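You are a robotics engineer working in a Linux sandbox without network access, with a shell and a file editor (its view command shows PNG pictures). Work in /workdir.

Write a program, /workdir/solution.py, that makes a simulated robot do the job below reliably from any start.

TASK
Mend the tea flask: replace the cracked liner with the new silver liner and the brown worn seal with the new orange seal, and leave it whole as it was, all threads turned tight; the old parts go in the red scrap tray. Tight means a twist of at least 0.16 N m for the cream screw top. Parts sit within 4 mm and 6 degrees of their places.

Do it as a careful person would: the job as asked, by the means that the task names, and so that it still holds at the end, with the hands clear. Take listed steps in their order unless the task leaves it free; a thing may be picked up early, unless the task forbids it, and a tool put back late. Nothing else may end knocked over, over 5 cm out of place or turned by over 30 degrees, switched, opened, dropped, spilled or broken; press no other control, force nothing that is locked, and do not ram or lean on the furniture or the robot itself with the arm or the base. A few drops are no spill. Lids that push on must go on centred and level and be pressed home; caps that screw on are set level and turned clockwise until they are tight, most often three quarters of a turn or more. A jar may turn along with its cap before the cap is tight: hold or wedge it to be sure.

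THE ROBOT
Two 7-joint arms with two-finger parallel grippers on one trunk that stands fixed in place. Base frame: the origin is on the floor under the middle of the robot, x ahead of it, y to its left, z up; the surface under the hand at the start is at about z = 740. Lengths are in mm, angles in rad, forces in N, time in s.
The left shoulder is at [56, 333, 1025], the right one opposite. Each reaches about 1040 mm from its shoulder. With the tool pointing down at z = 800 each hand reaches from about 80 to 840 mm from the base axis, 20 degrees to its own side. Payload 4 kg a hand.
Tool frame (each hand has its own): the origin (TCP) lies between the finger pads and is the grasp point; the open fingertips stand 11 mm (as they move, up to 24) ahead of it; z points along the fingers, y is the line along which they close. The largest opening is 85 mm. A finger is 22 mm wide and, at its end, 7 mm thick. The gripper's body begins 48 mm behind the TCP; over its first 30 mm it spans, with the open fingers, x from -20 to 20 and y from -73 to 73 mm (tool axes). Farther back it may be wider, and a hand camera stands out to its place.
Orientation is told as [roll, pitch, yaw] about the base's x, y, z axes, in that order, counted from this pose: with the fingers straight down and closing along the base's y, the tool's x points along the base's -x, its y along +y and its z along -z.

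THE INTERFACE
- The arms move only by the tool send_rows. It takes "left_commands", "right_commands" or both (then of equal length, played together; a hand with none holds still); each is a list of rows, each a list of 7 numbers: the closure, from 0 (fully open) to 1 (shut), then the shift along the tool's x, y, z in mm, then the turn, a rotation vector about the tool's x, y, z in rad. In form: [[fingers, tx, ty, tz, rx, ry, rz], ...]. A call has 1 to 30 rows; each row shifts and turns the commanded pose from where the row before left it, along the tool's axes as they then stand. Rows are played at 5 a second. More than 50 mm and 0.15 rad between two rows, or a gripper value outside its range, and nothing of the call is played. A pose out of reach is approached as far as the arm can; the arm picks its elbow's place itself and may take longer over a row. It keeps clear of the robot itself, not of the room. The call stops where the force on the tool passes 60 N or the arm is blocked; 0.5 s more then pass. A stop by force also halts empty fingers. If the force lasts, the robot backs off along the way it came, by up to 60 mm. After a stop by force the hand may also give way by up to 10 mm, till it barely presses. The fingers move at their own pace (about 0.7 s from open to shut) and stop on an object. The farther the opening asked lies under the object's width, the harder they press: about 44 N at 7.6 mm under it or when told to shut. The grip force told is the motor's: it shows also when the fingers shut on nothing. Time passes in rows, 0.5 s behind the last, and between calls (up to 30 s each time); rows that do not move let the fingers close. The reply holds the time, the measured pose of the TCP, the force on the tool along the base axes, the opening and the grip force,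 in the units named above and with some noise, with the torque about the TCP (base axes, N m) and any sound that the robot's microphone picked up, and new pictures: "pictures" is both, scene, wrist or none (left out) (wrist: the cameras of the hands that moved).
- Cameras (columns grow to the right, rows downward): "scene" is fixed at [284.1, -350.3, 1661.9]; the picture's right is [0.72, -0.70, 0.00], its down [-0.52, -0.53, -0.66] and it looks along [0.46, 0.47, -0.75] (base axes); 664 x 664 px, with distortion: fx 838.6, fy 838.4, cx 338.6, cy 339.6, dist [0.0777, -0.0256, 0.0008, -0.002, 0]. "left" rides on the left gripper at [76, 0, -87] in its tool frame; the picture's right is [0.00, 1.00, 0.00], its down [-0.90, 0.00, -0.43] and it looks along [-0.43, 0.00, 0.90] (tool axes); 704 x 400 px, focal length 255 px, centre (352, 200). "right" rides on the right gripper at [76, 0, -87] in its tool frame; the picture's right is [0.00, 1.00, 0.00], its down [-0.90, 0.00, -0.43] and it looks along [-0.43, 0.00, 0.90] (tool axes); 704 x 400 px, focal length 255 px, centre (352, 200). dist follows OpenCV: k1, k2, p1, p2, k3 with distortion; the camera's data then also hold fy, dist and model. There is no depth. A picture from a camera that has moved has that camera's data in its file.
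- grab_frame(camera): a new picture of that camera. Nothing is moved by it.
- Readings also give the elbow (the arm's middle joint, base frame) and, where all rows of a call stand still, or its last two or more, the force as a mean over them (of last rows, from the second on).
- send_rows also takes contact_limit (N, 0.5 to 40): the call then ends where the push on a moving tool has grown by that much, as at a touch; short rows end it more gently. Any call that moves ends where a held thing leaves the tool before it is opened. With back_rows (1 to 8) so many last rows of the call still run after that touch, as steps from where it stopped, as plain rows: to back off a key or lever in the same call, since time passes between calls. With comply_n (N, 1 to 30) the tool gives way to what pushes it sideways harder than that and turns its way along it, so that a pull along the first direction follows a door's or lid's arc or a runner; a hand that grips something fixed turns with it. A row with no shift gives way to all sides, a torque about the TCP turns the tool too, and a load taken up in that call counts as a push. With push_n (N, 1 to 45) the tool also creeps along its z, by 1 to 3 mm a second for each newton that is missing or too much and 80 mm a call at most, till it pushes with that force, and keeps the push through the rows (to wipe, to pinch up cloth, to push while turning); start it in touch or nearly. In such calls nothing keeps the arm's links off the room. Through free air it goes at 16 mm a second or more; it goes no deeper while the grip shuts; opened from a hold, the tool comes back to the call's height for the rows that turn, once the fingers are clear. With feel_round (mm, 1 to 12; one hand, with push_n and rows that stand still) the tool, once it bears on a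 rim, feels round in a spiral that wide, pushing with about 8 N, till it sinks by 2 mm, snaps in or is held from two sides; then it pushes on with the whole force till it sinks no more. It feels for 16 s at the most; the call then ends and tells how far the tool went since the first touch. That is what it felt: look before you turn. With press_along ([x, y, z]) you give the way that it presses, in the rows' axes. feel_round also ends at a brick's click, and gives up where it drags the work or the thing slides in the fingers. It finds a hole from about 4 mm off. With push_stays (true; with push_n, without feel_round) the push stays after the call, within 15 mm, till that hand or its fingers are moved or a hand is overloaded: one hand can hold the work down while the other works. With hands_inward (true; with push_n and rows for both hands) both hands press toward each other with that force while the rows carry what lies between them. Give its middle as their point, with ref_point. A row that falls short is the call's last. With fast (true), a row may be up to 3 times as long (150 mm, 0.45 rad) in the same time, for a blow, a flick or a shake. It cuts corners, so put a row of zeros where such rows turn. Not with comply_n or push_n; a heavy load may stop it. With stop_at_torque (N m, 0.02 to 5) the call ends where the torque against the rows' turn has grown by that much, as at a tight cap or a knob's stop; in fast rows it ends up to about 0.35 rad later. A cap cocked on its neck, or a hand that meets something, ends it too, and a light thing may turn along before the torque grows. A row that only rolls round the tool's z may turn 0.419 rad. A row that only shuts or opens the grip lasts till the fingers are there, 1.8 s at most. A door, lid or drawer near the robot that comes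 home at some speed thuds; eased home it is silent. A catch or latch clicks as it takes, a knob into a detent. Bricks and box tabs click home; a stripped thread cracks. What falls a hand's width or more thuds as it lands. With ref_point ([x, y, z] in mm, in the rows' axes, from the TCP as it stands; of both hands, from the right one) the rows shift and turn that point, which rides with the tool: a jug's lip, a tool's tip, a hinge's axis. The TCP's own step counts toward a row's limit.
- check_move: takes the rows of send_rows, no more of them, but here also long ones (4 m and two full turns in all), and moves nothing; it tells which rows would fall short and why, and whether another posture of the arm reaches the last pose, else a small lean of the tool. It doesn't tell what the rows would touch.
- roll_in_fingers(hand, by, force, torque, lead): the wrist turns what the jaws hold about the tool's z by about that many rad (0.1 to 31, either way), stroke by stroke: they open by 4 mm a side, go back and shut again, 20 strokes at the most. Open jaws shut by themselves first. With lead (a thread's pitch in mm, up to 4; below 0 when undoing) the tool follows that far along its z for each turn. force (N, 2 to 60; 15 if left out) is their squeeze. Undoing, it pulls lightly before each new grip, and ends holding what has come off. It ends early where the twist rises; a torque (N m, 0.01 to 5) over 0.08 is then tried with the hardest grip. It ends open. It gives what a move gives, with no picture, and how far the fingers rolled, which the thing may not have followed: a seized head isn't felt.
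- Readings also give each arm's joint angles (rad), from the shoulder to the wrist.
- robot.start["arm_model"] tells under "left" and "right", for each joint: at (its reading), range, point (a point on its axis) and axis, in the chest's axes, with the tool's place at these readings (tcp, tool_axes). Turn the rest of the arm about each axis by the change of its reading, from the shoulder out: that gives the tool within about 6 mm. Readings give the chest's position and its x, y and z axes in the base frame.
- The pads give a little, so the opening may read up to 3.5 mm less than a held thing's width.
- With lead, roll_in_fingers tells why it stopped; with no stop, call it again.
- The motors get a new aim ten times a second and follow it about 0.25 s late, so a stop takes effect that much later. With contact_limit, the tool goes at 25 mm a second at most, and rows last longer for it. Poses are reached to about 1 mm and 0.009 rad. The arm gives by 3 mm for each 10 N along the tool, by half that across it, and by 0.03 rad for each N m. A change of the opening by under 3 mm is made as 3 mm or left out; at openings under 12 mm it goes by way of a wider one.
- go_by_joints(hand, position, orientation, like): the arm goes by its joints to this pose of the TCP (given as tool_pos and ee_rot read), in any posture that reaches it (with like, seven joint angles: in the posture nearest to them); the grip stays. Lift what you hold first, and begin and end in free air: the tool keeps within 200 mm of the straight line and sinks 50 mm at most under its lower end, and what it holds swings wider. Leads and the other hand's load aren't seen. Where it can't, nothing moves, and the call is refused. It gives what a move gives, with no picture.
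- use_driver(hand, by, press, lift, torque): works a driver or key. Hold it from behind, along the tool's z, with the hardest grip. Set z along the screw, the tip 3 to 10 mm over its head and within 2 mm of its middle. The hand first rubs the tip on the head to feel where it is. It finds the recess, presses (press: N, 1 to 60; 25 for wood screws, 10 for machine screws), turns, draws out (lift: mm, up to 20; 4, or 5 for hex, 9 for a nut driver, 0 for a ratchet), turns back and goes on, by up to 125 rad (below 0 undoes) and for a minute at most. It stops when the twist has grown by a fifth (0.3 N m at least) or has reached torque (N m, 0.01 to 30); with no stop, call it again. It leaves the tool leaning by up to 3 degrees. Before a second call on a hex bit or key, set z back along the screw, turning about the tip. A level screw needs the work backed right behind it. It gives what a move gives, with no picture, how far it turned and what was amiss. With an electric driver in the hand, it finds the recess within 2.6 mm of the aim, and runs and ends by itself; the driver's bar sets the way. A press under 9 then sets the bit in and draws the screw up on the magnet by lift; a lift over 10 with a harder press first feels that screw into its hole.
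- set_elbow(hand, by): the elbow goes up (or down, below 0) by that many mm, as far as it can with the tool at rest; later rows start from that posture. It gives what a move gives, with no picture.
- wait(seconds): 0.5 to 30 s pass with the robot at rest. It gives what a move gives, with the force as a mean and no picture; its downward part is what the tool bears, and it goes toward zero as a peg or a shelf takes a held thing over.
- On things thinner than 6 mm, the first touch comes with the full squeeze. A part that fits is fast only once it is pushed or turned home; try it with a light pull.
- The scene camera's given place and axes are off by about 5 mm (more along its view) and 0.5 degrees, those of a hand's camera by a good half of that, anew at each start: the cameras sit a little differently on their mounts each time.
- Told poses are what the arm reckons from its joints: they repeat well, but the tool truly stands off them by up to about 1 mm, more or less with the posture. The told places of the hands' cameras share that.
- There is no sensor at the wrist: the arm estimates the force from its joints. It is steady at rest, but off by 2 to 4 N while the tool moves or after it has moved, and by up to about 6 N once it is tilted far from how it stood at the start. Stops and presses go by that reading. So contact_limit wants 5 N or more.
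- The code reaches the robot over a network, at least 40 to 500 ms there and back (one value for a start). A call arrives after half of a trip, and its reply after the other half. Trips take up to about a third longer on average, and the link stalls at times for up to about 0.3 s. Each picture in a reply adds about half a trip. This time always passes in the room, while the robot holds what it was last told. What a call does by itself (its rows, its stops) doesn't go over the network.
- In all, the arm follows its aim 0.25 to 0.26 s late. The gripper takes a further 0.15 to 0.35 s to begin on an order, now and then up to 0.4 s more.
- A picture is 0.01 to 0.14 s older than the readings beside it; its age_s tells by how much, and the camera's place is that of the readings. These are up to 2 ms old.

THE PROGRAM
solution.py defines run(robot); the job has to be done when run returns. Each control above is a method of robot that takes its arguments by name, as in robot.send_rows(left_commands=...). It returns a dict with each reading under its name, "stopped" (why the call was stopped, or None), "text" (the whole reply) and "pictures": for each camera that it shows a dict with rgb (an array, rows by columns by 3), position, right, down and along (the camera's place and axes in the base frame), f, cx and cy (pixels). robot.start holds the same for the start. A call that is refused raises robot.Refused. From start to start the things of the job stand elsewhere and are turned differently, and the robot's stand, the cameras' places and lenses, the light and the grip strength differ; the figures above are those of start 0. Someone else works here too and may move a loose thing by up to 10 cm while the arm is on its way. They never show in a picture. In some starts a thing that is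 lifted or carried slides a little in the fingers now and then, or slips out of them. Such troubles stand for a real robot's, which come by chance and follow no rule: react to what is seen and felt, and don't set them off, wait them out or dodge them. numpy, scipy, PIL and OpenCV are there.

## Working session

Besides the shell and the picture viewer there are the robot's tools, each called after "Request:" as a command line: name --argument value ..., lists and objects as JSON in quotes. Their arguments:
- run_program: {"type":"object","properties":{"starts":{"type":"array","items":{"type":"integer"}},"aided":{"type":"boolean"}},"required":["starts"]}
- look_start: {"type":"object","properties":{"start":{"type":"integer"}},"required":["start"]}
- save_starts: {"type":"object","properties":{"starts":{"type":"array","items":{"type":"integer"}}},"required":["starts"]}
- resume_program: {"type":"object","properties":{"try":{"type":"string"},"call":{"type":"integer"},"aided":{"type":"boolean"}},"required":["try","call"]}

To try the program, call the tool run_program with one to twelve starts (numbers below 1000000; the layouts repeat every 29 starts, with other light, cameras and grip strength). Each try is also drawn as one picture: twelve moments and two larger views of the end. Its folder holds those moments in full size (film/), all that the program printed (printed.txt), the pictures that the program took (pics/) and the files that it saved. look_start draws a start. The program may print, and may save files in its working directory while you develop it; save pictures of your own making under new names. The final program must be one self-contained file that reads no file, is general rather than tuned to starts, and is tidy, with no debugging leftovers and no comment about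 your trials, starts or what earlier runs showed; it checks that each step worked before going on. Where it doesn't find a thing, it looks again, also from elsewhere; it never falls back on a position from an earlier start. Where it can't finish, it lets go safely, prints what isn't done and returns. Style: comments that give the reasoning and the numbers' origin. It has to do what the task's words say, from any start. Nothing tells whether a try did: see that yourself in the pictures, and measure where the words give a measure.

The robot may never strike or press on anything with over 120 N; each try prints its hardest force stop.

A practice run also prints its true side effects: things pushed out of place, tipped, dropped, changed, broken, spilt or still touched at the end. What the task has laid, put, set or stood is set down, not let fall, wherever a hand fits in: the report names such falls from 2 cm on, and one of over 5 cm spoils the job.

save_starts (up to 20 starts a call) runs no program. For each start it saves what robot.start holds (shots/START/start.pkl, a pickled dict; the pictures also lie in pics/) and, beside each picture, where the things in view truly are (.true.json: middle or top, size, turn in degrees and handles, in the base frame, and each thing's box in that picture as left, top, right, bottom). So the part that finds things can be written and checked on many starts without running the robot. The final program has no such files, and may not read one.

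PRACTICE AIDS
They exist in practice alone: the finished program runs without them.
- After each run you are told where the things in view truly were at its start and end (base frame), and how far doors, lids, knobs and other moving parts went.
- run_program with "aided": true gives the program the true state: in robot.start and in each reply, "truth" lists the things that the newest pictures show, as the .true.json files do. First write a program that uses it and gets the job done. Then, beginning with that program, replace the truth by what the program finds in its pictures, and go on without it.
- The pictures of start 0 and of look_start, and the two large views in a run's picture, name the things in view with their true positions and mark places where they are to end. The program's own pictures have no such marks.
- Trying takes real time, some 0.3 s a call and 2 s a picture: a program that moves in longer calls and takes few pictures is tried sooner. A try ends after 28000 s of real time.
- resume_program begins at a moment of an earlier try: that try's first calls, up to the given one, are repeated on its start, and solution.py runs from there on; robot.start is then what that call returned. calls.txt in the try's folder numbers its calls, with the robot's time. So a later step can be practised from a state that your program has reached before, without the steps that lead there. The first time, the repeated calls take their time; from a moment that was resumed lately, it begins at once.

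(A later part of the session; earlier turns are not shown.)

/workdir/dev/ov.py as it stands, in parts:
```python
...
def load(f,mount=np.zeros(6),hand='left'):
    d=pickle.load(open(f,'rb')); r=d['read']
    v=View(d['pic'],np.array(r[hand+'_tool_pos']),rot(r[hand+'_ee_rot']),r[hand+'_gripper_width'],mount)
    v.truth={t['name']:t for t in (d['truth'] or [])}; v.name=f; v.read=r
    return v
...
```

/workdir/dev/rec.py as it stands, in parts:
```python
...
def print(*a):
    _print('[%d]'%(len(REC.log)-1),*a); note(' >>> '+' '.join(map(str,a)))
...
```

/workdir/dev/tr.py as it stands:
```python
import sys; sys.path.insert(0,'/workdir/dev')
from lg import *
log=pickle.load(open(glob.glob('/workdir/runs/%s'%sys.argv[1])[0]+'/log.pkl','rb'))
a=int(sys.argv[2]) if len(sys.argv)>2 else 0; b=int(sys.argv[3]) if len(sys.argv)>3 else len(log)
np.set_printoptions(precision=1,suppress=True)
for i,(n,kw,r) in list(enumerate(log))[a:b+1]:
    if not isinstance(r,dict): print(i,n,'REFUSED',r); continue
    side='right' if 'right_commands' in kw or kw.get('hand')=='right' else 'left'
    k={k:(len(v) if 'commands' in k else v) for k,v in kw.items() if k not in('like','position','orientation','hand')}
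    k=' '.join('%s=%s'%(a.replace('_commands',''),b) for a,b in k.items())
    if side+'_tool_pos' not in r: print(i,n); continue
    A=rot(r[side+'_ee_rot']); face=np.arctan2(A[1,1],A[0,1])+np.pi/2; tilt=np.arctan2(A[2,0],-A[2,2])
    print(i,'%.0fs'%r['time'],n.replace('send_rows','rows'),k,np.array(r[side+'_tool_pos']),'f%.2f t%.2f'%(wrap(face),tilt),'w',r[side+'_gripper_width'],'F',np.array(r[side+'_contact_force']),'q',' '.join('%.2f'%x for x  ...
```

```bash
cd /workdir; grep -n -A42 "take the screw top off" runs/043_start94/notes.txt | cut -c1-200; grep -A14 "screw the top on" runs/043_start94/notes.txt | cut -c1-220
```

```text
29:[64 175s]== take the screw top off
30-[66 177s]   flask 0.57 at [504.6  90.5 740.2] [-0.  0.  1.]
31-[66 177s]   screw top 0.59 at [504.3  90.7 852.6] [-0.  0.  1.]
32-[70 284s]   the grip shut on nothing | [-16.3   6.2  26.3] 0.0
33-[72 287s]   pull 0.8 0.3
34-[72 287s]   width 0.0
35-[73 289s] >>> Trying again: the screw top is not in the jaws
36-[77 296s]   flask 0.04 at [513.   76.5 740. ] [0. 0. 1.]
37-[77 296s]   screw top 0.00 at [494.6  79.8 893.3] [0. 0. 1.]
38-[83 311s]   flask 0.56 at [462.4  74.9 741. ] [-0. -0.  1.]
39-[85 317s]   flask 0.40 at [461.1  73.8 740.2] [-0. -0.  1.]
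40-[85 317s]   screw top 0.56 at [462.8  74.6 860.5] [-0. -0.  1.]
41-[88 355s]   it turns too hard, or the strokes slip, at about 0.89 N m | [-4.  -3.4  7.4] 81.2
42-[90 359s]   pull -0.2 0.7
43-[91 360s]   width 63.6
44-[92 361s]   !! stopped in row 4 (left hand): the held thing left the tool; the commanded pose is now the measured one
45-[92 361s] >>> Trying again: stopped in row 4 (left hand): the held thing left the tool; the commanded pose is now the measured one
46-[95 366s]   screw top 0.33 at [452.8  74.6 852.7] [0. 0. 1.]
47-[97 369s]   flask 0.24 at [449.6  78.9 740. ] [0. 0. 1.]
48-[97 369s]   screw top 0.28 at [447.8  78.7 850.7] [ 0. -0.  1.]
49-[99 371s]   screw top 0.32 at [455.5  76.5 853.6] [ 0. -0.  1.]
50-[101 373s]   flask 0.24 at [449.3  76.3 739.9] [ 0. -0.  1.]
51-[101 373s]   screw top 0.31 at [445.1  76.4 851.2] [ 0. -0.  1.]
52-[104 381s]   width 66.0
53-[106 382s]   in hand 0.27 [ 7.5 -0.1 -5.2] [-1.  -0.1]
54-[108 389s]   in hand 0.15 [ 3.5 -0.6 -0.5] [ 0. -0.]
55-[110 395s]   landed False [  0.1   0.4 -14. ]
56-[113 398s]   in hand 0.15 [ 3.5 -0.4 -1. ] [ 0.2 -0. ]
57-[116 404s]   landed False [ -0.1   0.5 -14.1]
58-[119 408s]   in hand 0.14 [ 3.1 -0.4 -0.2] [ 0.3 -0. ]
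59-[121 413s]   landed False [  0.    0.5 -14. ]
60-[124 416s]   in hand 0.16 [ 3.7 -0.4 -1.5] [ 0. -0.]
61-[126 422s]   landed False [  0.5   0.6 -14. ]
62-[129 425s]   in hand 0.15 [ 2.3 -0.2  0.5] [ 0.5 -0. ]
63-[132 432s]   landed False [  0.7   0.3 -14.1]
64-[135 435s]   in hand 0.16 [ 3.5  0.1 -1.1] [ 0.2 -0. ]
65-[137 440s]   landed False [  0.6   0.7 -14.3]
66-[138 442s] >>> Trying again: the screw top doesn't come to rest
67-[140 444s]   in hand 0.15 [ 3.8 -0.2 -1.9] [ 0. -0.]
68-[143 451s]   landed False [  0.1   0.2 -14.2]
69-[146 454s]   in hand 0.17 [ 3.6 -0.1 -1.1] [ 0.2 -0. ]
70-[148 459s]   landed False [ -0.1   0.2 -14.1]
71-[151 463s]   in hand 0.15 [ 3.4 -0.2 -0.8] [ 0.3 -0. ]
[293 719s]== screw the top on tight
[293 719s]   off [  42.   525.3 -125.9] lean 0.0
[295 724s]   screw top 0.57 at [489.6 590.5 740.5] [-0. -0.  1.]
[298 731s]   width 65.2
[300 733s]   in hand 0.57 [ 0.4 -0.1 -0.6] [-0.2  0.1]
[302 740s]   in hand 0.55 [ 0.1 -0.1 -0.8] [-0.1  0. ]
[302 740s]   flask 0.92 at [447.6  63.3 740.5] [-0. -0.  1.]
[304 743s]   in hand 0.55 [ 0.1 -0.  -0.6] [-0.   0.1]
[309 754s]   landed True [-0.1 -0.5  9.4]
[312 757s]   flask 0.57 at [445.2  63.4 739.8] [-0.  0.  1.]
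[312 757s]   screw top 0.59 at [444.8  63.6 860.7] [-0.  0.  1.]
[312 757s]   off [-0.6  0.2  8.9] lean 0.3
[314 759s]   flask 0.55 at [445.   63.4 740. ] [-0.  0.  1.]
[314 759s]   screw top 0.57 at [444.7  63.6 860.8] [-0.  0.  1.]
[317 825s]   the twist at the wrist rose to the torque asked for 80.8
```

```bash
cd /workdir; python3 dev/tr.py 043_start96 62 72 | cut -c1-250; python3 dev/tr.py 043_start96 84 90 | cut -c1-250; python3 dev/tr.py 043_start96 106 112 | cut -c1-250; echo; python3 dev/tr.py 043_start94 64 73 | cut -c1-250;  python3 dev/tr.py 043_start94 86 93 | cut -c1-250; python3 - <<'E'
import pickle,glob
for f in sorted(glob.glob('/workdir/runs/04[023]*/log.pkl')):
    log=pickle.load(open(f,'rb'))
    out=[]
    for i,(n,kw,r) in enumerate(log):
        if n=='roll_in_fingers' and isinstance(r,dict):
            z0=log[i-1][2]['left_tool_pos'][2] if 'left_tool_pos' in log[i-1][2] else 0
            out.append('%d by%.1f got%.1f dz%.1f %ds %s'%(i,kw['by'],r['fingers rolled'],r['left_tool_pos'][2]-z0,r['time']-log[i-1][2].get('time',0),(r['stopped'] or '-')[:22]))
    print(f.split('/')[-2],' | '.join(out))
E
```

```text
62 175s rows right=1 [434.9 -34.7 806.4] f1.58 t1.22 w 13.5 F [-1.7 -0.8  0. ] q -0.10 1.08 -0.15 2.04 1.63 -1.08 -0.03 
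63 177s rows left=5 [435.3  51.7 995.2] f-0.64 t-0.00 w 84.8 F [ 1.  -0.6 -0.3] q 0.38 0.45 -0.40 1.48 0.18 1.25 -0.16 
64 grab_frame
65 179s rows left=2 [435.4  52.2 975.2] f-0.64 t-0.00 w 84.8 F [-1.  -1.5 -0.4] q 0.38 0.47 -0.40 1.52 0.19 1.19 -0.17 
66 182s rows left=12 contact_limit=6.0 [435.3  52.  920.8] f-0.64 t-0.00 w 84.8 F [ 0.2 -1.9  1.1] q 0.38 0.53 -0.38 1.62 0.21 1.04 -0.19 
67 248s roll_in_fingers by=-18.84955592153876 force=30 lead=-4 [435.7  52.  930.5] f3.02 t-0.01 w 80.5 F [-1.6 -3.4  1.3] q 1.35 0.75 1.24 1.64 -0.73 1.29 -3.00 
68 286s roll_in_fingers by=-5.759555921538759 force=30 lead=-4 [424.5  50.1 948.1] f0.99 t0.02 w 0.0 F [ 0.5 -0.5  0.1] q 1.08 0.52 0.64 1.59 -0.30 1.18 -1.36 the grip shut on nothing
69 287s rows left=1 [424.5  50.  948.1] f0.99 t0.02 w 0.0 F [ 0.5 -0.4  0.1] q 1.08 0.52 0.64 1.59 -0.30 1.18 -1.36 
70 289s rows left=4 [425.2  50.4 962.4] f0.99 t0.02 w 0.0 F [-0.5 -1.  -1.2] q 1.09 0.48 0.65 1.60 -0.29 1.16 -1.38 
71 291s rows left=1 [425.3  50.4 962.3] f0.99 t0.02 w 85.3 F [-0.7 -1.1 -0.6] q 1.09 0.48 0.65 1.60 -0.29 1.17 -1.37 
72 292s rows left=1 [425.3  50.4 962.3] f0.99 t0.02 w 85.3 F [-0.7 -1.2 -0.6] q 1.09 0.48 0.65 1.60 -0.29 1.17 -1.37 
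84 grab_frame
85 323s rows left=2 [389.9  34.1 975.4] f-0.73 t-0.00 w 85.3 F [-0.7 -0.1  3.2] q 0.82 0.38 0.13 1.62 -0.05 1.15 0.05 
86 326s rows left=11 contact_limit=6.0 [389.9  34.2 929.6] f-0.73 t-0.00 w 85.3 F [-1.9 -0.3  1.7] q 0.81 0.43 0.12 1.70 -0.05 1.01 0.06 
87 376s roll_in_fingers by=-18.84955592153876 force=30 lead=-4 [393.6  30.8 949.8] f0.38 t-0.00 w 0.0 F [ 1.1 -1.7  0. ] q 1.18 0.46 0.66 1.68 -0.32 1.10 -0.80 the grip shut on nothing
88 377s rows left=1 [393.7  30.8 949.8] f0.38 t-0.00 w 0.0 F [ 1.1 -1.8  0. ] q 1.18 0.46 0.66 1.68 -0.32 1.10 -0.80 
89 379s rows left=4 [393.5  30.9 963.8] f0.38 t0.00 w 0.0 F [ 0.7 -1.9  0.6] q 1.19 0.45 0.67 1.64 -0.30 1.15 -0.82 
90 381s rows left=1 [393.4  30.9 963.6] f0.38 t0.00 w 85.3 F [ 0.7 -1.9  0.6] q 1.19 0.45 0.67 1.64 -0.30 1.15 -0.82 
106 grab_frame
107 416s rows left=2 [364.5   9.4 975.1] f-0.82 t-0.00 w 85.3 F [ 1.3 -1.7  2.1] q 0.87 0.38 0.09 1.62 -0.04 1.14 0.05 
108 419s rows left=10 contact_limit=6.0 [364.7   9.7 929.7] f-0.81 t0.00 w 85.3 F [-0.8 -3.5  1.4] q 0.87 0.43 0.09 1.70 -0.04 1.01 0.04 
109 431s roll_in_fingers by=-18.84955592153876 force=30 lead=-4 [364.8  12.7 938.1] f3.03 t0.00 w 64.8 F [ 0.6 -0.1  0.7] q 1.62 0.85 1.51 1.72 -0.86 1.43 -3.01 it has come off its thread and is still 
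110 432s rows left=1 [364.8  12.6 938.3] f3.03 t0.00 w 64.8 F [ 0.6 -0.1  0.7] q 1.62 0.85 1.51 1.72 -0.86 1.43 -3.01 
111 434s rows left=4 [365.2  12.6 952.6] f3.03 t0.00 w 64.8 F [ 0.2 -0.2  0.2] q 1.63 0.85 1.55 1.70 -0.86 1.48 -3.00 
112 435s rows left=1 [365.2  12.5 952.6] f3.03 t0.00 w 64.8 F [ 0.3 -0.3  0.2] q 1.63 0.85 1.55 1.70 -0.86 1.48 -3.00 

64 175s rows right=1 [504.4   3.4 806.3] f1.57 t1.23 w 13.6 F [ 1.2 -0.8  1.3] q -0.02 1.11 -0.16 1.81 1.64 -1.08 -0.26 
65 177s rows left=7 [504.3  90.1 994.9] f-0.49 t0.01 w 85.2 F [ 0.6 -0.5  1.4] q 0.39 0.51 -0.17 1.36 0.09 1.28 -0.07 
66 grab_frame
67 179s rows left=2 [503.7  91.3 975.7] f-0.49 t-0.01 w 85.2 F [-0.4 -0.9  0. ] q 0.39 0.53 -0.17 1.38 0.09 1.24 -0.07 
68 182s rows left=12 contact_limit=6.0 [504.5  90.9 922.1] f-0.49 t0.00 w 85.2 F [0.4 0.7 1. ] q 0.39 0.58 -0.16 1.49 0.10 1.08 -0.08 
69 245s roll_in_fingers by=-18.84955592153876 force=30 lead=-4 [502.9  90.7 931.7] f2.99 t0.00 w 80.8 F [-1.  -0.3 -0.3] q 1.02 0.68 0.92 1.50 -0.57 1.24 -3.01 
70 284s roll_in_fingers by=-5.9345559215387595 force=30 lead=-4 [488.2  97.1 948.4] f1.08 t0.01 w 0.0 F [ 0.3  1.1 -0.9] q 0.76 0.54 0.41 1.50 -0.21 1.18 -1.39 the grip shut on nothing
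71 285s rows left=1 [488.2  97.1 948.4] f1.08 t0.01 w 0.0 F [ 0.2  0.8 -0.8] q 0.76 0.54 0.41 1.50 -0.21 1.18 -1.39 
72 287s rows left=4 [487.9  96.2 962.7] f1.08 t0.01 w 0.0 F [ 0.9  0.6 -0.3] q 0.76 0.51 0.41 1.49 -0.20 1.19 -1.40 
73 289s rows left=1 [488.   96.3 962.4] f1.08 t0.01 w 85.2 F [ 0.7  0.4 -0.5] q 0.76 0.51 0.41 1.49 -0.20 1.19 -1.40 
86 319s rows left=2 [461.5  72.6 976.3] f-0.56 t0.00 w 85.2 F [1.8 0.  0.6] q 0.59 0.45 0.03 1.50 -0.02 1.19 0.01 
87 322s rows left=11 contact_limit=6.0 [462.2  72.7 928.8] f-0.56 t0.00 w 85.2 F [ 1.8  0.5 -0.6] q 0.60 0.50 0.06 1.58 -0.03 1.06 0.03 
88 355s roll_in_fingers by=-18.84955592153876 force=30 lead=-4 [458.2  69.3 936.2] f0.47 t-0.02 w 81.2 F [0.2 0.5 0.2] q 0.88 0.52 0.49 1.58 -0.29 1.12 -0.79 it turns too hard, or the strokes slip, 
89 357s rows left=1 [458.3  69.4 936.5] f0.48 t-0.02 w 64.0 F [0.3 0.7 0.2] q 0.88 0.52 0.49 1.58 -0.29 1.12 -0.79 
90 359s rows left=4 [458.9  69.7 950.9] f0.48 t-0.02 w 63.6 F [-0.1  0.2 -0.7] q 0.89 0.51 0.50 1.55 -0.28 1.16 -0.80 
91 360s rows left=1 [458.7  69.7 950.7] f0.48 t-0.02 w 63.6 F [ 0.   0.  -0.8] q 0.89 0.51 0.50 1.55 -0.28 1.16 -0.80 
92 361s rows left=4 [458.8  69.6 970.1] f0.48 t-0.02 w 47.6 F [0.6 0.8 0.5] q 0.89 0.49 0.50 1.51 -0.26 1.22 -0.82 stopped in row 4 (left hand): the held t
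93 363s rows left=1 [458.7  69.6 970.3] f0.48 t-0.02 w 85.2 F [0.8 0.3 0.4] q 0.89 0.49 0.50 1.51 -0.26 1.22 -0.82 
040_start38 72 by-18.8 got-13.1 dz14.2 70s it has come off its th | 219 by15.7 got12.4 dz-5.5 62s the twist at the wrist
040_start41 50 by-18.8 got-13.1 dz14.0 62s it has come off its th | 213 by15.7 got12.4 dz-4.1 60s the twist at the wrist
040_start42 49 by-18.8 got-13.3 dz9.1 66s - | 218 by15.7 got12.6 dz-5.2 60s the twist at the wrist
040_start43 49 by-18.8 got-12.9 dz15.8 61s it has come off its th | 223 by15.7 got12.2 dz-6.2 60s the twist at the wrist
040_start44 49 by-18.8 got-13.3 dz14.0 63s it has come off its th | 217 by15.7 got12.6 dz-5.2 60s the twist at the wrist
040_start45 49 by-18.8 got-13.1 dz13.6 61s it has come off its th | 292 by15.7 got12.4 dz-6.6 60s the twist at the wrist
040_start46 49 by-18.8 got-13.1 dz10.5 65s - | 196 by15.7 got12.4 dz-7.0 61s the twist at the wrist
040_start47 49 by-18.8 got-13.1 dz15.4 70s it has come off its th | 209 by15.7 got12.4 dz-6.0 60s the twist at the wrist
040_start48 49 by-18.8 got-13.1 dz15.3 61s it has come off its th | 224 by15.7 got12.4 dz-6.2 60s the twist at the wrist
040_start49 49 by-18.8 got-13.1 dz15.4 61s it has come off its th | 197 by15.7 got12.4 dz-6.1 60s the twist at the wrist
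040_start50 49 by-18.8 got-13.1 dz13.8 62s it has come off its th | 213 by15.7 got12.4 dz-5.6 61s the twist at the wrist
040_start51 49 by-18.8 got-12.9 dz9.4 63s - | 299 by15.7 got12.2 dz-5.3 60s the twist at the wrist
042_start32 66 by-18.8 got-13.1 dz10.4 64s - | 231 by15.7 got12.4 dz-5.3 60s the twist at the wrist
042_start36 66 by-18.8 got-12.9 dz9.1 63s - | 229 by15.7 got12.3 dz-4.1 60s the twist at the wrist
042_start38 
042_start52 49 by-18.8 got-13.1 dz10.6 65s - | 213 by15.7 got12.4 dz-4.6 62s the twist at the wrist
042_start53 49 by-18.8 got-13.3 dz14.4 63s it has come off its th | 196 by15.7 got12.6 dz-6.0 61s the twist at the wrist
042_start54 49 by-18.8 got-13.1 dz9.7 65s - | 196 by15.7 got12.4 dz-7.0 61s the twist at the wrist
042_start55 49 by-18.8 got-13.1 dz9.4 65s - | 215 by15.7 got12.4 dz-5.1 60s the twist at the wrist
042_start56 49 by-18.8 got-13.1 dz15.0 70s it has come off its th | 215 by15.7 got12.4 dz-4.9 60s the twist at the wrist
042_start57 50 by-18.8 got-13.1 dz15.0 62s it has come off its th | 199 by15.7 got12.4 dz-5.7 60s the twist at the wrist
042_start61 66 by-18.8 got-13.1 dz15.7 70s it has come off its th | 247 by15.7 got12.4 dz-5.8 61s the twist at the wrist
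042_start65 70 by-18.8 got-12.9 dz15.1 71s it has come off its th | 251 by15.7 got12.4 dz-6.7 60s the twist at the wrist
042_start67 120 by-18.8 got-9.9 dz6.8 64s -
043_start38 67 by-18.8 got-13.1 dz12.4 63s it has come off its th | 216 by18.8 got12.4 dz-3.5 63s the twist at the wrist
043_start65 67 by-18.8 got-12.9 dz11.0 63s - | 68 by-5.9 got-3.1 dz6.3 20s it has come off its th | 239 by18.8 got12.3 dz-6.3 60s the twist at the wrist
043_start67 67 by-18.8 got-13.1 dz15.0 64s it has come off its th | 225 by18.8 got12.4 dz-5.7 61s the twist at the wrist
043_start90 68 by-18.8 got-13.1 dz13.5 63s it has come off its th | 232 by18.8 got12.4 dz-6.4 61s the twist at the wrist
043_start94 69 by-18.8 got-12.9 dz9.6 63s - | 70 by-5.9 got-1.1 dz16.7 38s the grip shut on nothi | 88 by-18.8 got-3.9 dz7.4 33s it turns too hard, or  | 317 by18.8 got12.4 dz-5.8 60s the twist at the wrist
043_start96 67 by-18.8 got-13.1 dz9.7 65s - | 68 by-5.8 got-1.1 dz17.6 38s the grip shut on nothi | 87 by-18.8 got-4.8 dz20.2 49s the grip shut on nothi | 109 by-18.8 got-3.8 dz8.4 12s it has come off its th | 259 by18.8 got12.6 dz-5.4 61s the twist at the wrist
```

```bash
cd /workdir; cat dev/tt.py; python3 - <<'E'
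import pickle,glob
for f in sorted(glob.glob('/workdir/runs/04[23]*/log.pkl')):
    log=pickle.load(open(f,'rb'))
    rolls=[i for i,(n,kw,r) in enumerate(log) if n=='roll_in_fingers' and isinstance(r,dict) and kw['by']>0]
    if not rolls: continue
    i=rolls[0]
    def tr(rng):
        for j in rng:
            r=log[j][2]
            if isinstance(r,dict) and r.get('truth'):
                d={t['name']:t for t in r['truth']}
                if 'cream screw top' in d and 'teal tea flask' in d:
                    return d['cream screw top'],d['teal tea flask']
    a=tr(range(i,0,-1)); b=tr(range(i,len(log)))
    if f.endswith('start38/log.pkl') and '043' in f: print(a)
    k=[x for x in a[0] if 'turn' in x][0]
    nxt=log[i+2]
    print(f.split('/')[-2],'before',a[0][k],a[1][k],'z',a[0]['middle'][2],'after',b[0][k],b[1][k],'z',b[0]['middle'][2],'rel before %.0f after %.0f'%((a[0][k]-a[1][k])%360,(b[0][k]-b[1][k])%360),'rolled',log[i][2]['fingers rolled'], 'last: %.2f'%(nxt[2]['left_joint angles'][6]-log[i+1][2]['left_joint angles'][6]), nxt[2]['left_ft_torque'][2])
E
```

```text
import sys; sys.path.insert(0,'/workdir/dev')
from lg import *
log=pickle.load(open(glob.glob('/workdir/runs/%s'%sys.argv[1])[0]+'/log.pkl','rb')); a,b=int(sys.argv[3]),int(sys.argv[4]); last={}
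for i,(n,kw,r) in list(enumerate(log))[a:b+1]:
    if isinstance(r,dict):
        for t in r.get('truth') or []:
            v=(t.get('centre'),t.get('tilt'))
            if any(k in t['name'] for k in sys.argv[2].split(',')) and last.get(t['name'])!=v: last[t['name']]=v; print(i,t['name'][-12:],*v,end=' | ')
print()Traceback (most recent call last):
  File "<stdin>", line 16, in <module>
IndexError: list index out of range
```

```bash
cd /workdir; cat > dev/topyaw.py <<'E'
import pickle,glob,sys
first=True
for f in sorted(sum([glob.glob('/workdir/runs/%s*/log.pkl'%a) for a in sys.argv[1:]],[])):
    log=pickle.load(open(f,'rb'))
    rolls=[i for i,(n,kw,r) in enumerate(log) if n=='roll_in_fingers' and isinstance(r,dict) and kw['by']>0]
    if not rolls: continue
    i=rolls[0]
    def tr(rng):
        for j in rng:
            r=log[j][2]
            if isinstance(r,dict) and r.get('truth'):
                d={t['name']:t for t in r['truth']}
                if 'cream screw top' in d and 'teal tea flask' in d:
                    return d['cream screw top'],d['teal tea flask']
    s=tr(range(0,i)); a=tr(range(i,0,-1)); b=tr(range(i,len(log)))
    if first: print(a); first=False
    k=[x for x in a[0] if 'turn' in x or 'yaw' in x][0]
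    nxt=log[i+2]
    print(f.split('/')[-2],'z',a[0]['centre'][2],b[0]['centre'][2],'rel start %.0f before %.0f after %.0f'%((s[0][k]-s[1][k])%360,(a[0][k]-a[1][k])%360,(b[0][k]-b[1][k])%360),'rolled',log[i][2]['fingers rolled'], 'last: %.2f'%(nxt[2]['left_joint angles'][6]-log[i+1][2]['left_joint angles'][6]), nxt[2]['left_ft_torque'][2])
E
python3 dev/topyaw.py 042 043
```

```text
({'name': 'cream screw top', 'centre': [403.0, 26.0, 895.0], 'size': [101.0, 101.0, 85.0], 'yaw': 86.0, 'tilt': 0, 'foot_top_z': [852.0, 937.0]}, {'name': 'teal tea flask', 'centre': [402.0, 2.0, 802.0], 'size': [142.0, 94.0, 125.0], 'yaw': -93.0, 'tilt': 0, 'foot_top_z': [740.0, 865.0]})
042_start32 z 895.0 895.0 rel start 0 before 179 after 179 rolled 12.409 last: 0.03 0.01
042_start36 z 895.0 895.0 rel start 0 before 180 after 180 rolled 12.252 last: 0.01 -0.13
042_start52 z 895.0 895.0 rel start 0 before 180 after 180 rolled 12.427 last: 0.02 0.19
042_start53 z 895.0 895.0 rel start 0 before 180 after 180 rolled 12.584 last: 0.02 -0.04
042_start54 z 895.0 895.0 rel start 0 before 180 after 180 rolled 12.409 last: 0.02 -0.2
042_start55 z 895.0 895.0 rel start 0 before 180 after 180 rolled 12.409 last: 0.02 -0.02
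042_start56 z 895.0 895.0 rel start 0 before 183 after 183 rolled 12.409 last: 0.03 0.32
042_start57 z 895.0 895.0 rel start 0 before 179 after 179 rolled 12.427 last: 0.03 0.04
042_start61 z 895.0 895.0 rel start 0 before 181 after 181 rolled 12.427 last: 0.04 0.14
042_start65 z 895.0 895.0 rel start 0 before 359 after 359 rolled 12.374 last: 0.02 -0.01
043_start38 z 895.0 895.0 rel start 0 before 179 after 179 rolled 12.427 last: 0.03 0.01
043_start65 z 895.0 895.0 rel start 0 before 1 after 1 rolled 12.252 last: 0.03 0.11
043_start67 z 895.0 895.0 rel start 0 before 190 after 190 rolled 12.409 last: 0.03 0.12
043_start90 z 895.0 895.0 rel start 0 before 180 after 180 rolled 12.427 last: 0.08 0.03
043_start94 z 895.0 895.0 rel start 0 before 114 after 114 rolled 12.409 last: 0.03 -0.08
043_start96 z 895.0 895.0 rel start 0 before 70 after 70 rolled 12.601 last: 0.03 -0.07
```

```bash
cd /workdir; sed -i 's/a=tr(range(i,0,-1))/a=tr(range(i-1,0,-1))/' dev/topyaw.py; python3 dev/topyaw.py 042 043 | tail -16; python3 - <<'E'
import pickle
for run in ('043_start96','043_start90'):
    log=pickle.load(open(f'/workdir/runs/{run}/log.pkl','rb')); last=None
    for i,(n,kw,r) in enumerate(log):
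        if isinstance(r,dict) and r.get('truth'):
            d={t['name']:t for t in r['truth']}
            if 'cream screw top' in d:
                t=d['cream screw top']; fl=d.get('teal tea flask',{})
                v=(t['yaw'],t['centre'][2],fl.get('yaw'))
                if v!=last: print(i,n[:4],*v,t['tilt'],end=' | ')
                last=v
    print('\n')
E
```

```text
042_start32 z 903.0 895.0 rel start 0 before 178 after 179 rolled 12.409 last: 0.03 0.01
042_start36 z 903.0 895.0 rel start 0 before 180 after 180 rolled 12.252 last: 0.01 -0.13
042_start52 z 903.0 895.0 rel start 0 before 180 after 180 rolled 12.427 last: 0.02 0.19
042_start53 z 903.0 895.0 rel start 0 before 179 after 180 rolled 12.584 last: 0.02 -0.04
042_start54 z 903.0 895.0 rel start 0 before 179 after 180 rolled 12.409 last: 0.02 -0.2
042_start55 z 903.0 895.0 rel start 0 before 180 after 180 rolled 12.409 last: 0.02 -0.02
042_start56 z 903.0 895.0 rel start 0 before 184 after 183 rolled 12.409 last: 0.03 0.32
042_start57 z 903.0 895.0 rel start 0 before 179 after 179 rolled 12.427 last: 0.03 0.04
042_start61 z 903.0 895.0 rel start 0 before 180 after 181 rolled 12.427 last: 0.04 0.14
042_start65 z 903.0 895.0 rel start 0 before 0 after 359 rolled 12.374 last: 0.02 -0.01
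043_start38 z 903.0 895.0 rel start 0 before 179 after 179 rolled 12.427 last: 0.03 0.01
043_start65 z 903.0 895.0 rel start 0 before 0 after 1 rolled 12.252 last: 0.03 0.11
043_start67 z 903.0 895.0 rel start 0 before 191 after 190 rolled 12.409 last: 0.03 0.12
043_start90 z 902.0 895.0 rel start 0 before 178 after 180 rolled 12.427 last: 0.08 0.03
043_start94 z 902.0 895.0 rel start 0 before 113 after 114 rolled 12.409 last: 0.03 -0.08
043_start96 z 902.0 895.0 rel start 0 before 70 after 70 rolled 12.601 last: 0.03 -0.07
0 star -125.0 903.0 -125.0 0 | 47 send -125.0 904.0 -125.0 0 | 48 send -125.0 924.0 -125.0 0 | 50 send -91.0 923.0 -91.0 1 | 51 grab -91.0 924.0 -91.0 1 | 52 send -90.0 923.0 -90.0 0 | 53 send -90.0 895.0 -90.0 0 | 54 send -91.0 895.0 -91.0 0 | 55 send -91.0 894.0 -91.0 0 | 67 roll -61.0 903.0 -91.0 0 | 68 roll -167.0 903.0 -60.0 2 | 83 send -167.0 902.0 -60.0 2 | 87 roll 32.0 904.0 -37.0 3 | 109 roll -108.0 912.0 -36.0 2 | 111 send -108.0 926.0 -36.0 2 | 113 send -108.0 946.0 -36.0 2 | 116 send 99.0 812.0 -36.0 2 | 117 send 86.0 812.0 -36.0 2 | 119 send 85.0 811.0 -36.0 2 | 120 send 85.0 784.0 -36.0 2 | 122 send 85.0 782.0 -36.0 0 | 149 send 85.0 782.0 -37.0 0 | 240 send 85.0 783.0 -37.0 0 | 241 send 85.0 802.0 -37.0 0 | 243 send 33.0 977.0 -37.0 0 | 248 send 33.0 907.0 -37.0 0 | 249 send 33.0 903.0 -37.0 0 | 258 send 33.0 902.0 -37.0 0 | 259 roll 28.0 895.0 -42.0 0 | 261 send 26.0 895.0 -43.0 0 | 262 send 26.0 894.0 -43.0 0 | 263 send 26.0 895.0 -43.0 0 | 264 grab 26.0 894.0 -43.0 0 | 265 send 25.0 894.0 -45.0 0 | 274 send 25.0 914.0 -45.0 0 | 276 send -58.0 925.0 -127.0 1 | 278 send -59.0 925.0 -128.0 0 | 279 send -58.0 904.0 -127.0 0 | 281 send -58.0 903.0 -127.0 0 | 

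0 star -40.0 903.0 -40.0 0 | 49 send -40.0 924.0 -40.0 0 | 51 send -90.0 923.0 -90.0 0 | 53 send -90.0 922.0 -90.0 0 | 54 send -90.0 895.0 -90.0 0 | 56 send -90.0 894.0 -90.0 0 | 63 send -89.0 894.0 -89.0 0 | 64 send -90.0 894.0 -90.0 0 | 65 grab -89.0 894.0 -89.0 0 | 66 send -89.0 894.0 -90.0 0 | 67 send -89.0 894.0 -89.0 0 | 68 roll -60.0 907.0 -89.0 0 | 70 send -60.0 922.0 -89.0 0 | 72 send -60.0 942.0 -89.0 0 | 75 send 138.0 809.0 -89.0 1 | 79 send 138.0 783.0 -89.0 0 | 81 send 138.0 782.0 -89.0 0 | 216 send 138.0 802.0 -89.0 0 | 218 send 90.0 977.0 -89.0 0 | 223 send 90.0 902.0 -88.0 0 | 225 send 90.0 903.0 -88.0 0 | 227 grab 90.0 902.0 -88.0 0 | 228 send 90.0 903.0 -88.0 0 | 231 send 90.0 902.0 -88.0 0 | 232 roll 89.0 895.0 -91.0 0 | 234 send 84.0 895.0 -94.0 0 | 238 send 84.0 894.0 -94.0 0 | 247 send 84.0 915.0 -94.0 0 | 249 send 138.0 922.0 -41.0 0 | 251 send 138.0 921.0 -41.0 0 | 252 send 138.0 904.0 -41.0 0 | 254 send 138.0 903.0 -41.0 0 | 
```

```bash
cd /workdir; python3 dev/tt.py 043_start94 "screw top,tea flask" 66 175 | cut -c1-2500; python3 dev/tr.py 043_start94 94 110 | cut -c1-140; sed -n 71,100p runs/043_start94/notes.txt | cut -c1-150; python3 dev/tr.py 043_start65 100 112 | cut -c1-140;  python3 dev/tt.py 043_start65 "seal" 90 125
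```

```text
66 al tea flask [504.0, 67.0, 802.0] 0 | 66 am screw top [504.0, 91.0, 894.0] 0 | 69 al tea flask [503.0, 67.0, 803.0] 0 | 69 am screw top [503.0, 91.0, 903.0] 0 | 70 al tea flask [474.0, 56.0, 803.0] 2 | 70 am screw top [462.0, 73.0, 903.0] 2 | 84 am screw top [462.0, 74.0, 903.0] 2 | 88 al tea flask [461.0, 45.0, 803.0] 0 | 88 am screw top [444.0, 62.0, 903.0] 0 | 89 al tea flask [461.0, 45.0, 802.0] 0 | 90 al tea flask [460.0, 45.0, 803.0] 0 | 90 am screw top [444.0, 62.0, 916.0] 0 | 92 am screw top [451.0, 66.0, 910.0] 13 | 93 al tea flask [460.0, 45.0, 802.0] 0 | 93 am screw top [450.0, 66.0, 909.0] 13 | 94 al tea flask [460.0, 45.0, 803.0] 0 | 95 al tea flask [460.0, 45.0, 802.0] 0 | 103 am screw top [450.0, 66.0, 909.0] 12 | 104 al tea flask [460.0, 46.0, 803.0] 0 | 104 am screw top [451.0, 67.0, 914.0] 5 | 105 al tea flask [460.0, 46.0, 802.0] 0 | 105 am screw top [453.0, 72.0, 928.0] 5 | 107 am screw top [491.0, 589.0, 826.0] 1 | 109 am screw top [489.0, 588.0, 826.0] 1 | 110 al tea flask [460.0, 46.0, 803.0] 0 | 110 am screw top [489.0, 589.0, 783.0] 0 | 111 al tea flask [460.0, 46.0, 802.0] 0 | 111 am screw top [489.0, 588.0, 824.0] 1 | 112 am screw top [490.0, 589.0, 825.0] 1 | 114 am screw top [489.0, 588.0, 825.0] 0 | 115 am screw top [490.0, 588.0, 783.0] 0 | 116 am screw top [489.0, 589.0, 782.0] 0 | 117 am screw top [489.0, 589.0, 824.0] 1 | 118 am screw top [490.0, 588.0, 826.0] 0 | 120 am screw top [491.0, 588.0, 825.0] 0 | 121 am screw top [491.0, 589.0, 783.0] 0 | 122 am screw top [491.0, 588.0, 825.0] 1 | 123 am screw top [489.0, 588.0, 825.0] 0 | 125 am screw top [489.0, 590.0, 825.0] 0 | 126 al tea flask [460.0, 46.0, 803.0] 0 | 126 am screw top [490.0, 591.0, 783.0] 0 | 127 al tea flask [460.0, 46.0, 802.0] 0 | 127 am screw top [489.0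, 590.0, 825.0] 0 | 128 am screw top [489.0, 588.0, 825.0] 0 | 129 al tea flask [460.0, 46.0, 803.0] 0 | 130 al tea flask [460.0, 46.0, 802.0] 0 | 130 am screw top [487.0, 588.0, 825.0] 0 | 131 al tea flask [460.0, 46.0, 803.0] 0 | 131 am screw top [486.0, 589.0, 783.0] 0 | 132 al tea flask [460.0, 46.0, 802.0] 0 | 132 am screw top [488.0, 589.0, 783.0] 0 | 133 am screw top [487.0, 588.0, 823.0] 0 | 134 am screw top [489.0, 588.0, 826.0] 0 | 136 am screw top [490.0, 586.0, 826.0] 0 | 137 al tea flask [460.0, 46.0, 803.0] 0 | 137 am screw top [490.0, 587.0, 783.0] 0 | 138 al tea flask [460.0, 46.0, 802.0] 0 | 138 am screw top [488.0, 586.0, 824.0] 0 | 139 al tea flask [460.0, 46.0, 803.0] 0 | 139 am scr
94 366s rows left=13 [ 458.9   69.5 1009.9] f-0.58 t0.20 w 85.2 F [-0.1 -0.1 -0.8] q 0.78 0.29 0.27 1.66 -0.10 1.00 0.09 
95 grab_frame
96 369s rows left=5 [454.4  76.1 996.2] f-0.58 t-0.00 w 85.2 F [-0.1  1.1  0.5] q 0.74 0.42 0.26 1.49 -0.12 1.24 0.11 
97 grab_frame
98 371s rows left=5 [ 454.6   75.2 1010.3] f-0.57 t0.20 w 85.2 F [-0.9  0.2  1. ] q 0.77 0.28 0.26 1.67 -0.09 1.00 0.08 
99 grab_frame
100 373s rows left=5 [456.4  75.8 996.1] f-0.57 t0.00 w 85.2 F [-0.5  0.8 -1. ] q 0.76 0.43 0.29 1.49 -0.13 1.24 0.12 
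101 grab_frame
102 375s rows left=2 [447.7  76.1 978. ] f-0.57 t-0.00 w 85.2 F [-0.1 -0.4 -0.6] q 0.77 0.43 0.29 1.55 -0.13 1.19 0.11 
103 379s rows left=13 contact_limit=6.0 [446.9  76.4 920.1] f-0.58 t0.00 w 85.2 F [0.4 0.2 0.1] q 0.76 0.49 0.27 1.66 -0.15 1.01 0.13 
104 381s rows left=1 [445.3  71.4 925.4] f-0.58 t0.00 w 66.0 F [-6.2 -3.9  9.5] q 0.76 0.48 0.26 1.64 -0.15 1.03 0.13 
105 382s rows left=4 [447.   75.7 939.7] f-0.57 t-0.00 w 65.6 F [-0.8  0.7 -1.8] q 0.77 0.47 0.27 1.62 -0.13 1.08 0.11 
106 grab_frame
107 389s rows left=24 [483.9 584.3 837.5] f0.54 t0.05 w 65.2 F [ 1.4 -0.7 -0.1] q -0.19 0.68 0.55 1.71 -0.46 0.83 0.40 
108 grab_frame
109 392s rows left=2 [482.2 584.3 837.9] f0.54 t0.05 w 65.2 F [ 1.4 -0.9  0.6] q -0.19 0.68 0.55 1.71 -0.46 0.83 0.40 
110 395s rows left=11 contact_limit=6.0 [482.2 584.6 794.5] f0.54 t0.06 w 65.2 F [-0.1 -1.2  4.6] q -0.23 0.75 0.49 1.75 -0.52 0.72 0.45 
[151 463s]   in hand 0.15 [ 3.4 -0.2 -0.8] [ 0.3 -0. ]
[154 469s]   landed False [  0.2   0.6 -14.1]
[157 473s]   in hand 0.15 [ 2.6 -0.2 -0.1] [ 0.5 -0. ]
[160 479s]   landed True [  0.    0.2 -14.1]
[164 487s]== scrap the worn seal
[168 495s]   flask 0.72 at [444.   62.4 740.4] [-0. -0.  1.]
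[168 495s]   worn seal 0.71 at [443.   61.  897.2] [-0.  0.  1.]
[170 498s]   flask 0.70 at [444.   62.6 740.4] [-0. -0.  1.]
[170 498s]   worn seal 0.71 at [443.   61.1 897.1] [-0. -0.  1.]
[173 503s]   width 13.6
[175 505s]   in hand 0.71 [ 0.2 -0.1  0.6] [0.  0.1]
[177 510s]   in hand 0.70 [ 0.2 -0.   0.2] [-0.3 -0. ]
[180 516s]   landed True [ 0.9 -0.8  0.8]
[184 520s]   worn seal 0.86 at [638.6 362.2 749.2] [ 0. -0.  1.]
[187 524s]   worn seal 0.88 at [637.8 362.1 749. ] [ 0. -0.  1.]
[190 530s]   width 24.8
[197 544s]   landed True [ 0.2 -0.5  0.1]
[200 547s]   worn seal 0.81 at [ 767.  -128.4  753.1] [ 0. -0.  1.]
[200 547s]== take the collar off
[203 554s]   flask 0.70 at [443.4  62.4 740.5] [-0. -0.  1.]
[203 554s]   collar 0.69 at [443.4  61.7 866.3] [-0. -0.  1.]
[206 560s]   width 54.0
[208 562s]   in hand 0.79 [-0.3 -0.1  0.5] [0.1 0. ]
[210 567s]   in hand 0.81 [-0.2  0.5  0.3] [ 0.2 -0.1]
[213 572s]   landed True [ 0.3 -0.1  1.3]
[216 575s]   collar 0.81 at [663.3  37.8 749.7] [-0. -0.  1.]
[216 575s]== scrap the cracked liner
[219 581s]   flask 0.67 at [443.4  63.1 741.1] [ 0. -0.  1.]
[219 581s]   cracked liner 0.84 at [441.9  60.8 747.1] [ 0. -0.  1.]
[222 588s]   width 41.2
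100 299s rows left=1 [638.6 343.7 822.9] f0.05 t0.02 w 66.3 F [-1.   0.6  1.1] q 0.03 0.83 0.10 1.33 -0.09 0.96 0.04 
101 301s rows left=8 [638.5 363.4 816.1] f-0.24 t0.60 w 66.3 F [0.1 0.  0.6] q -0.45 0.74 -0.39 1.95 -0.06 -0.06 0.53 
102 grab_frame
103 303s rows left=2 [637.6 362.9 795.4] f-0.25 t0.60 w 66.3 F [0.7 1.  0.8] q -0.47 0.79 -0.41 1.96 -0.04 -0.10 0.55 
104 304s rows left=5 contact_limit=6.0 [637.8 362.  775.8] f-0.24 t0.60 w 66.3 F [-0.4  0.1  1.8] q -0.44 0.83 -0.38 1.97 -0.04 -0.16 0.54 
105 306s rows left=1 [636.4 362.8 777.1] f-0.24 t0.60 w 24.9 F [0.  0.2 2. ] q -0.45 0.83 -0.38 1.97 -0.04 -0.15 0.54 stopped in row 1 (left
106 308s rows left=1 [636.2 362.9 777.1] f-0.24 t0.60 w 33.6 F [0.1 0.5 1.5] q -0.45 0.83 -0.38 1.97 -0.04 -0.15 0.54 
107 312s rows left=16 [ 636.5  363.  1060. ] f-0.24 t0.60 w 33.6 F [0.5 1.8 1.1] q -0.51 0.33 -0.44 1.63 -0.11 0.65 0.44 
108 313s rows left=1 [ 636.5  363.  1059.9] f-0.24 t0.60 w 66.0 F [0.4 1.7 1.3] q -0.51 0.33 -0.44 1.63 -0.11 0.65 0.44 
109 316s rows left=10 [638.6 361.7 816.3] f-0.24 t0.60 w 66.0 F [-1.3 -0.2  1.7] q -0.45 0.74 -0.39 1.95 -0.04 -0.06 0.52 
110 grab_frame
111 318s rows left=2 [639.4 362.6 794.7] f-0.24 t0.60 w 66.0 F [-0.4  0.8  1.2] q -0.45 0.79 -0.38 1.96 -0.04 -0.11 0.52 
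112 319s rows left=5 contact_limit=6.0 [640.  360.6 776.6] f-0.24 t0.60 w 66.0 F [0.  1.4 0.6] q -0.43 0.83 -0.37 1.96 -0.03 -0.15 0.52 
90  orange seal [758.0, 426.0, 756.0] 0 | 90 wn worn seal [507.0, 90.0, 923.0] 1 | 91 wn worn seal [637.0, 364.0, 777.0] 2 | 93 wn worn seal [638.0, 362.0, 777.0] 2 | 94 wn worn seal [639.0, 363.0, 757.0] 2 | 96 wn worn seal [639.0, 363.0, 756.0] 0 | 105 wn worn seal [637.0, 363.0, 756.0] 0 | 106 wn worn seal [636.0, 363.0, 756.0] 0 | 107 wn worn seal [636.0, 363.0, 1039.0] 0 | 108 wn worn seal [641.0, 361.0, 756.0] 0 | 113 wn worn seal [641.0, 360.0, 756.0] 0 | 114 wn worn seal [642.0, 360.0, 775.0] 0 | 116 wn worn seal [765.0, -147.0, 775.0] 4 | 117 wn worn seal [765.0, -147.0, 776.0] 4 | 118 wn worn seal [762.0, -147.0, 776.0] 4 | 119 wn worn seal [762.0, -147.0, 762.0] 4 | 120 wn worn seal [763.0, -147.0, 762.0] 4 | 121 wn worn seal [760.0, -144.0, 760.0] 0 | 
```

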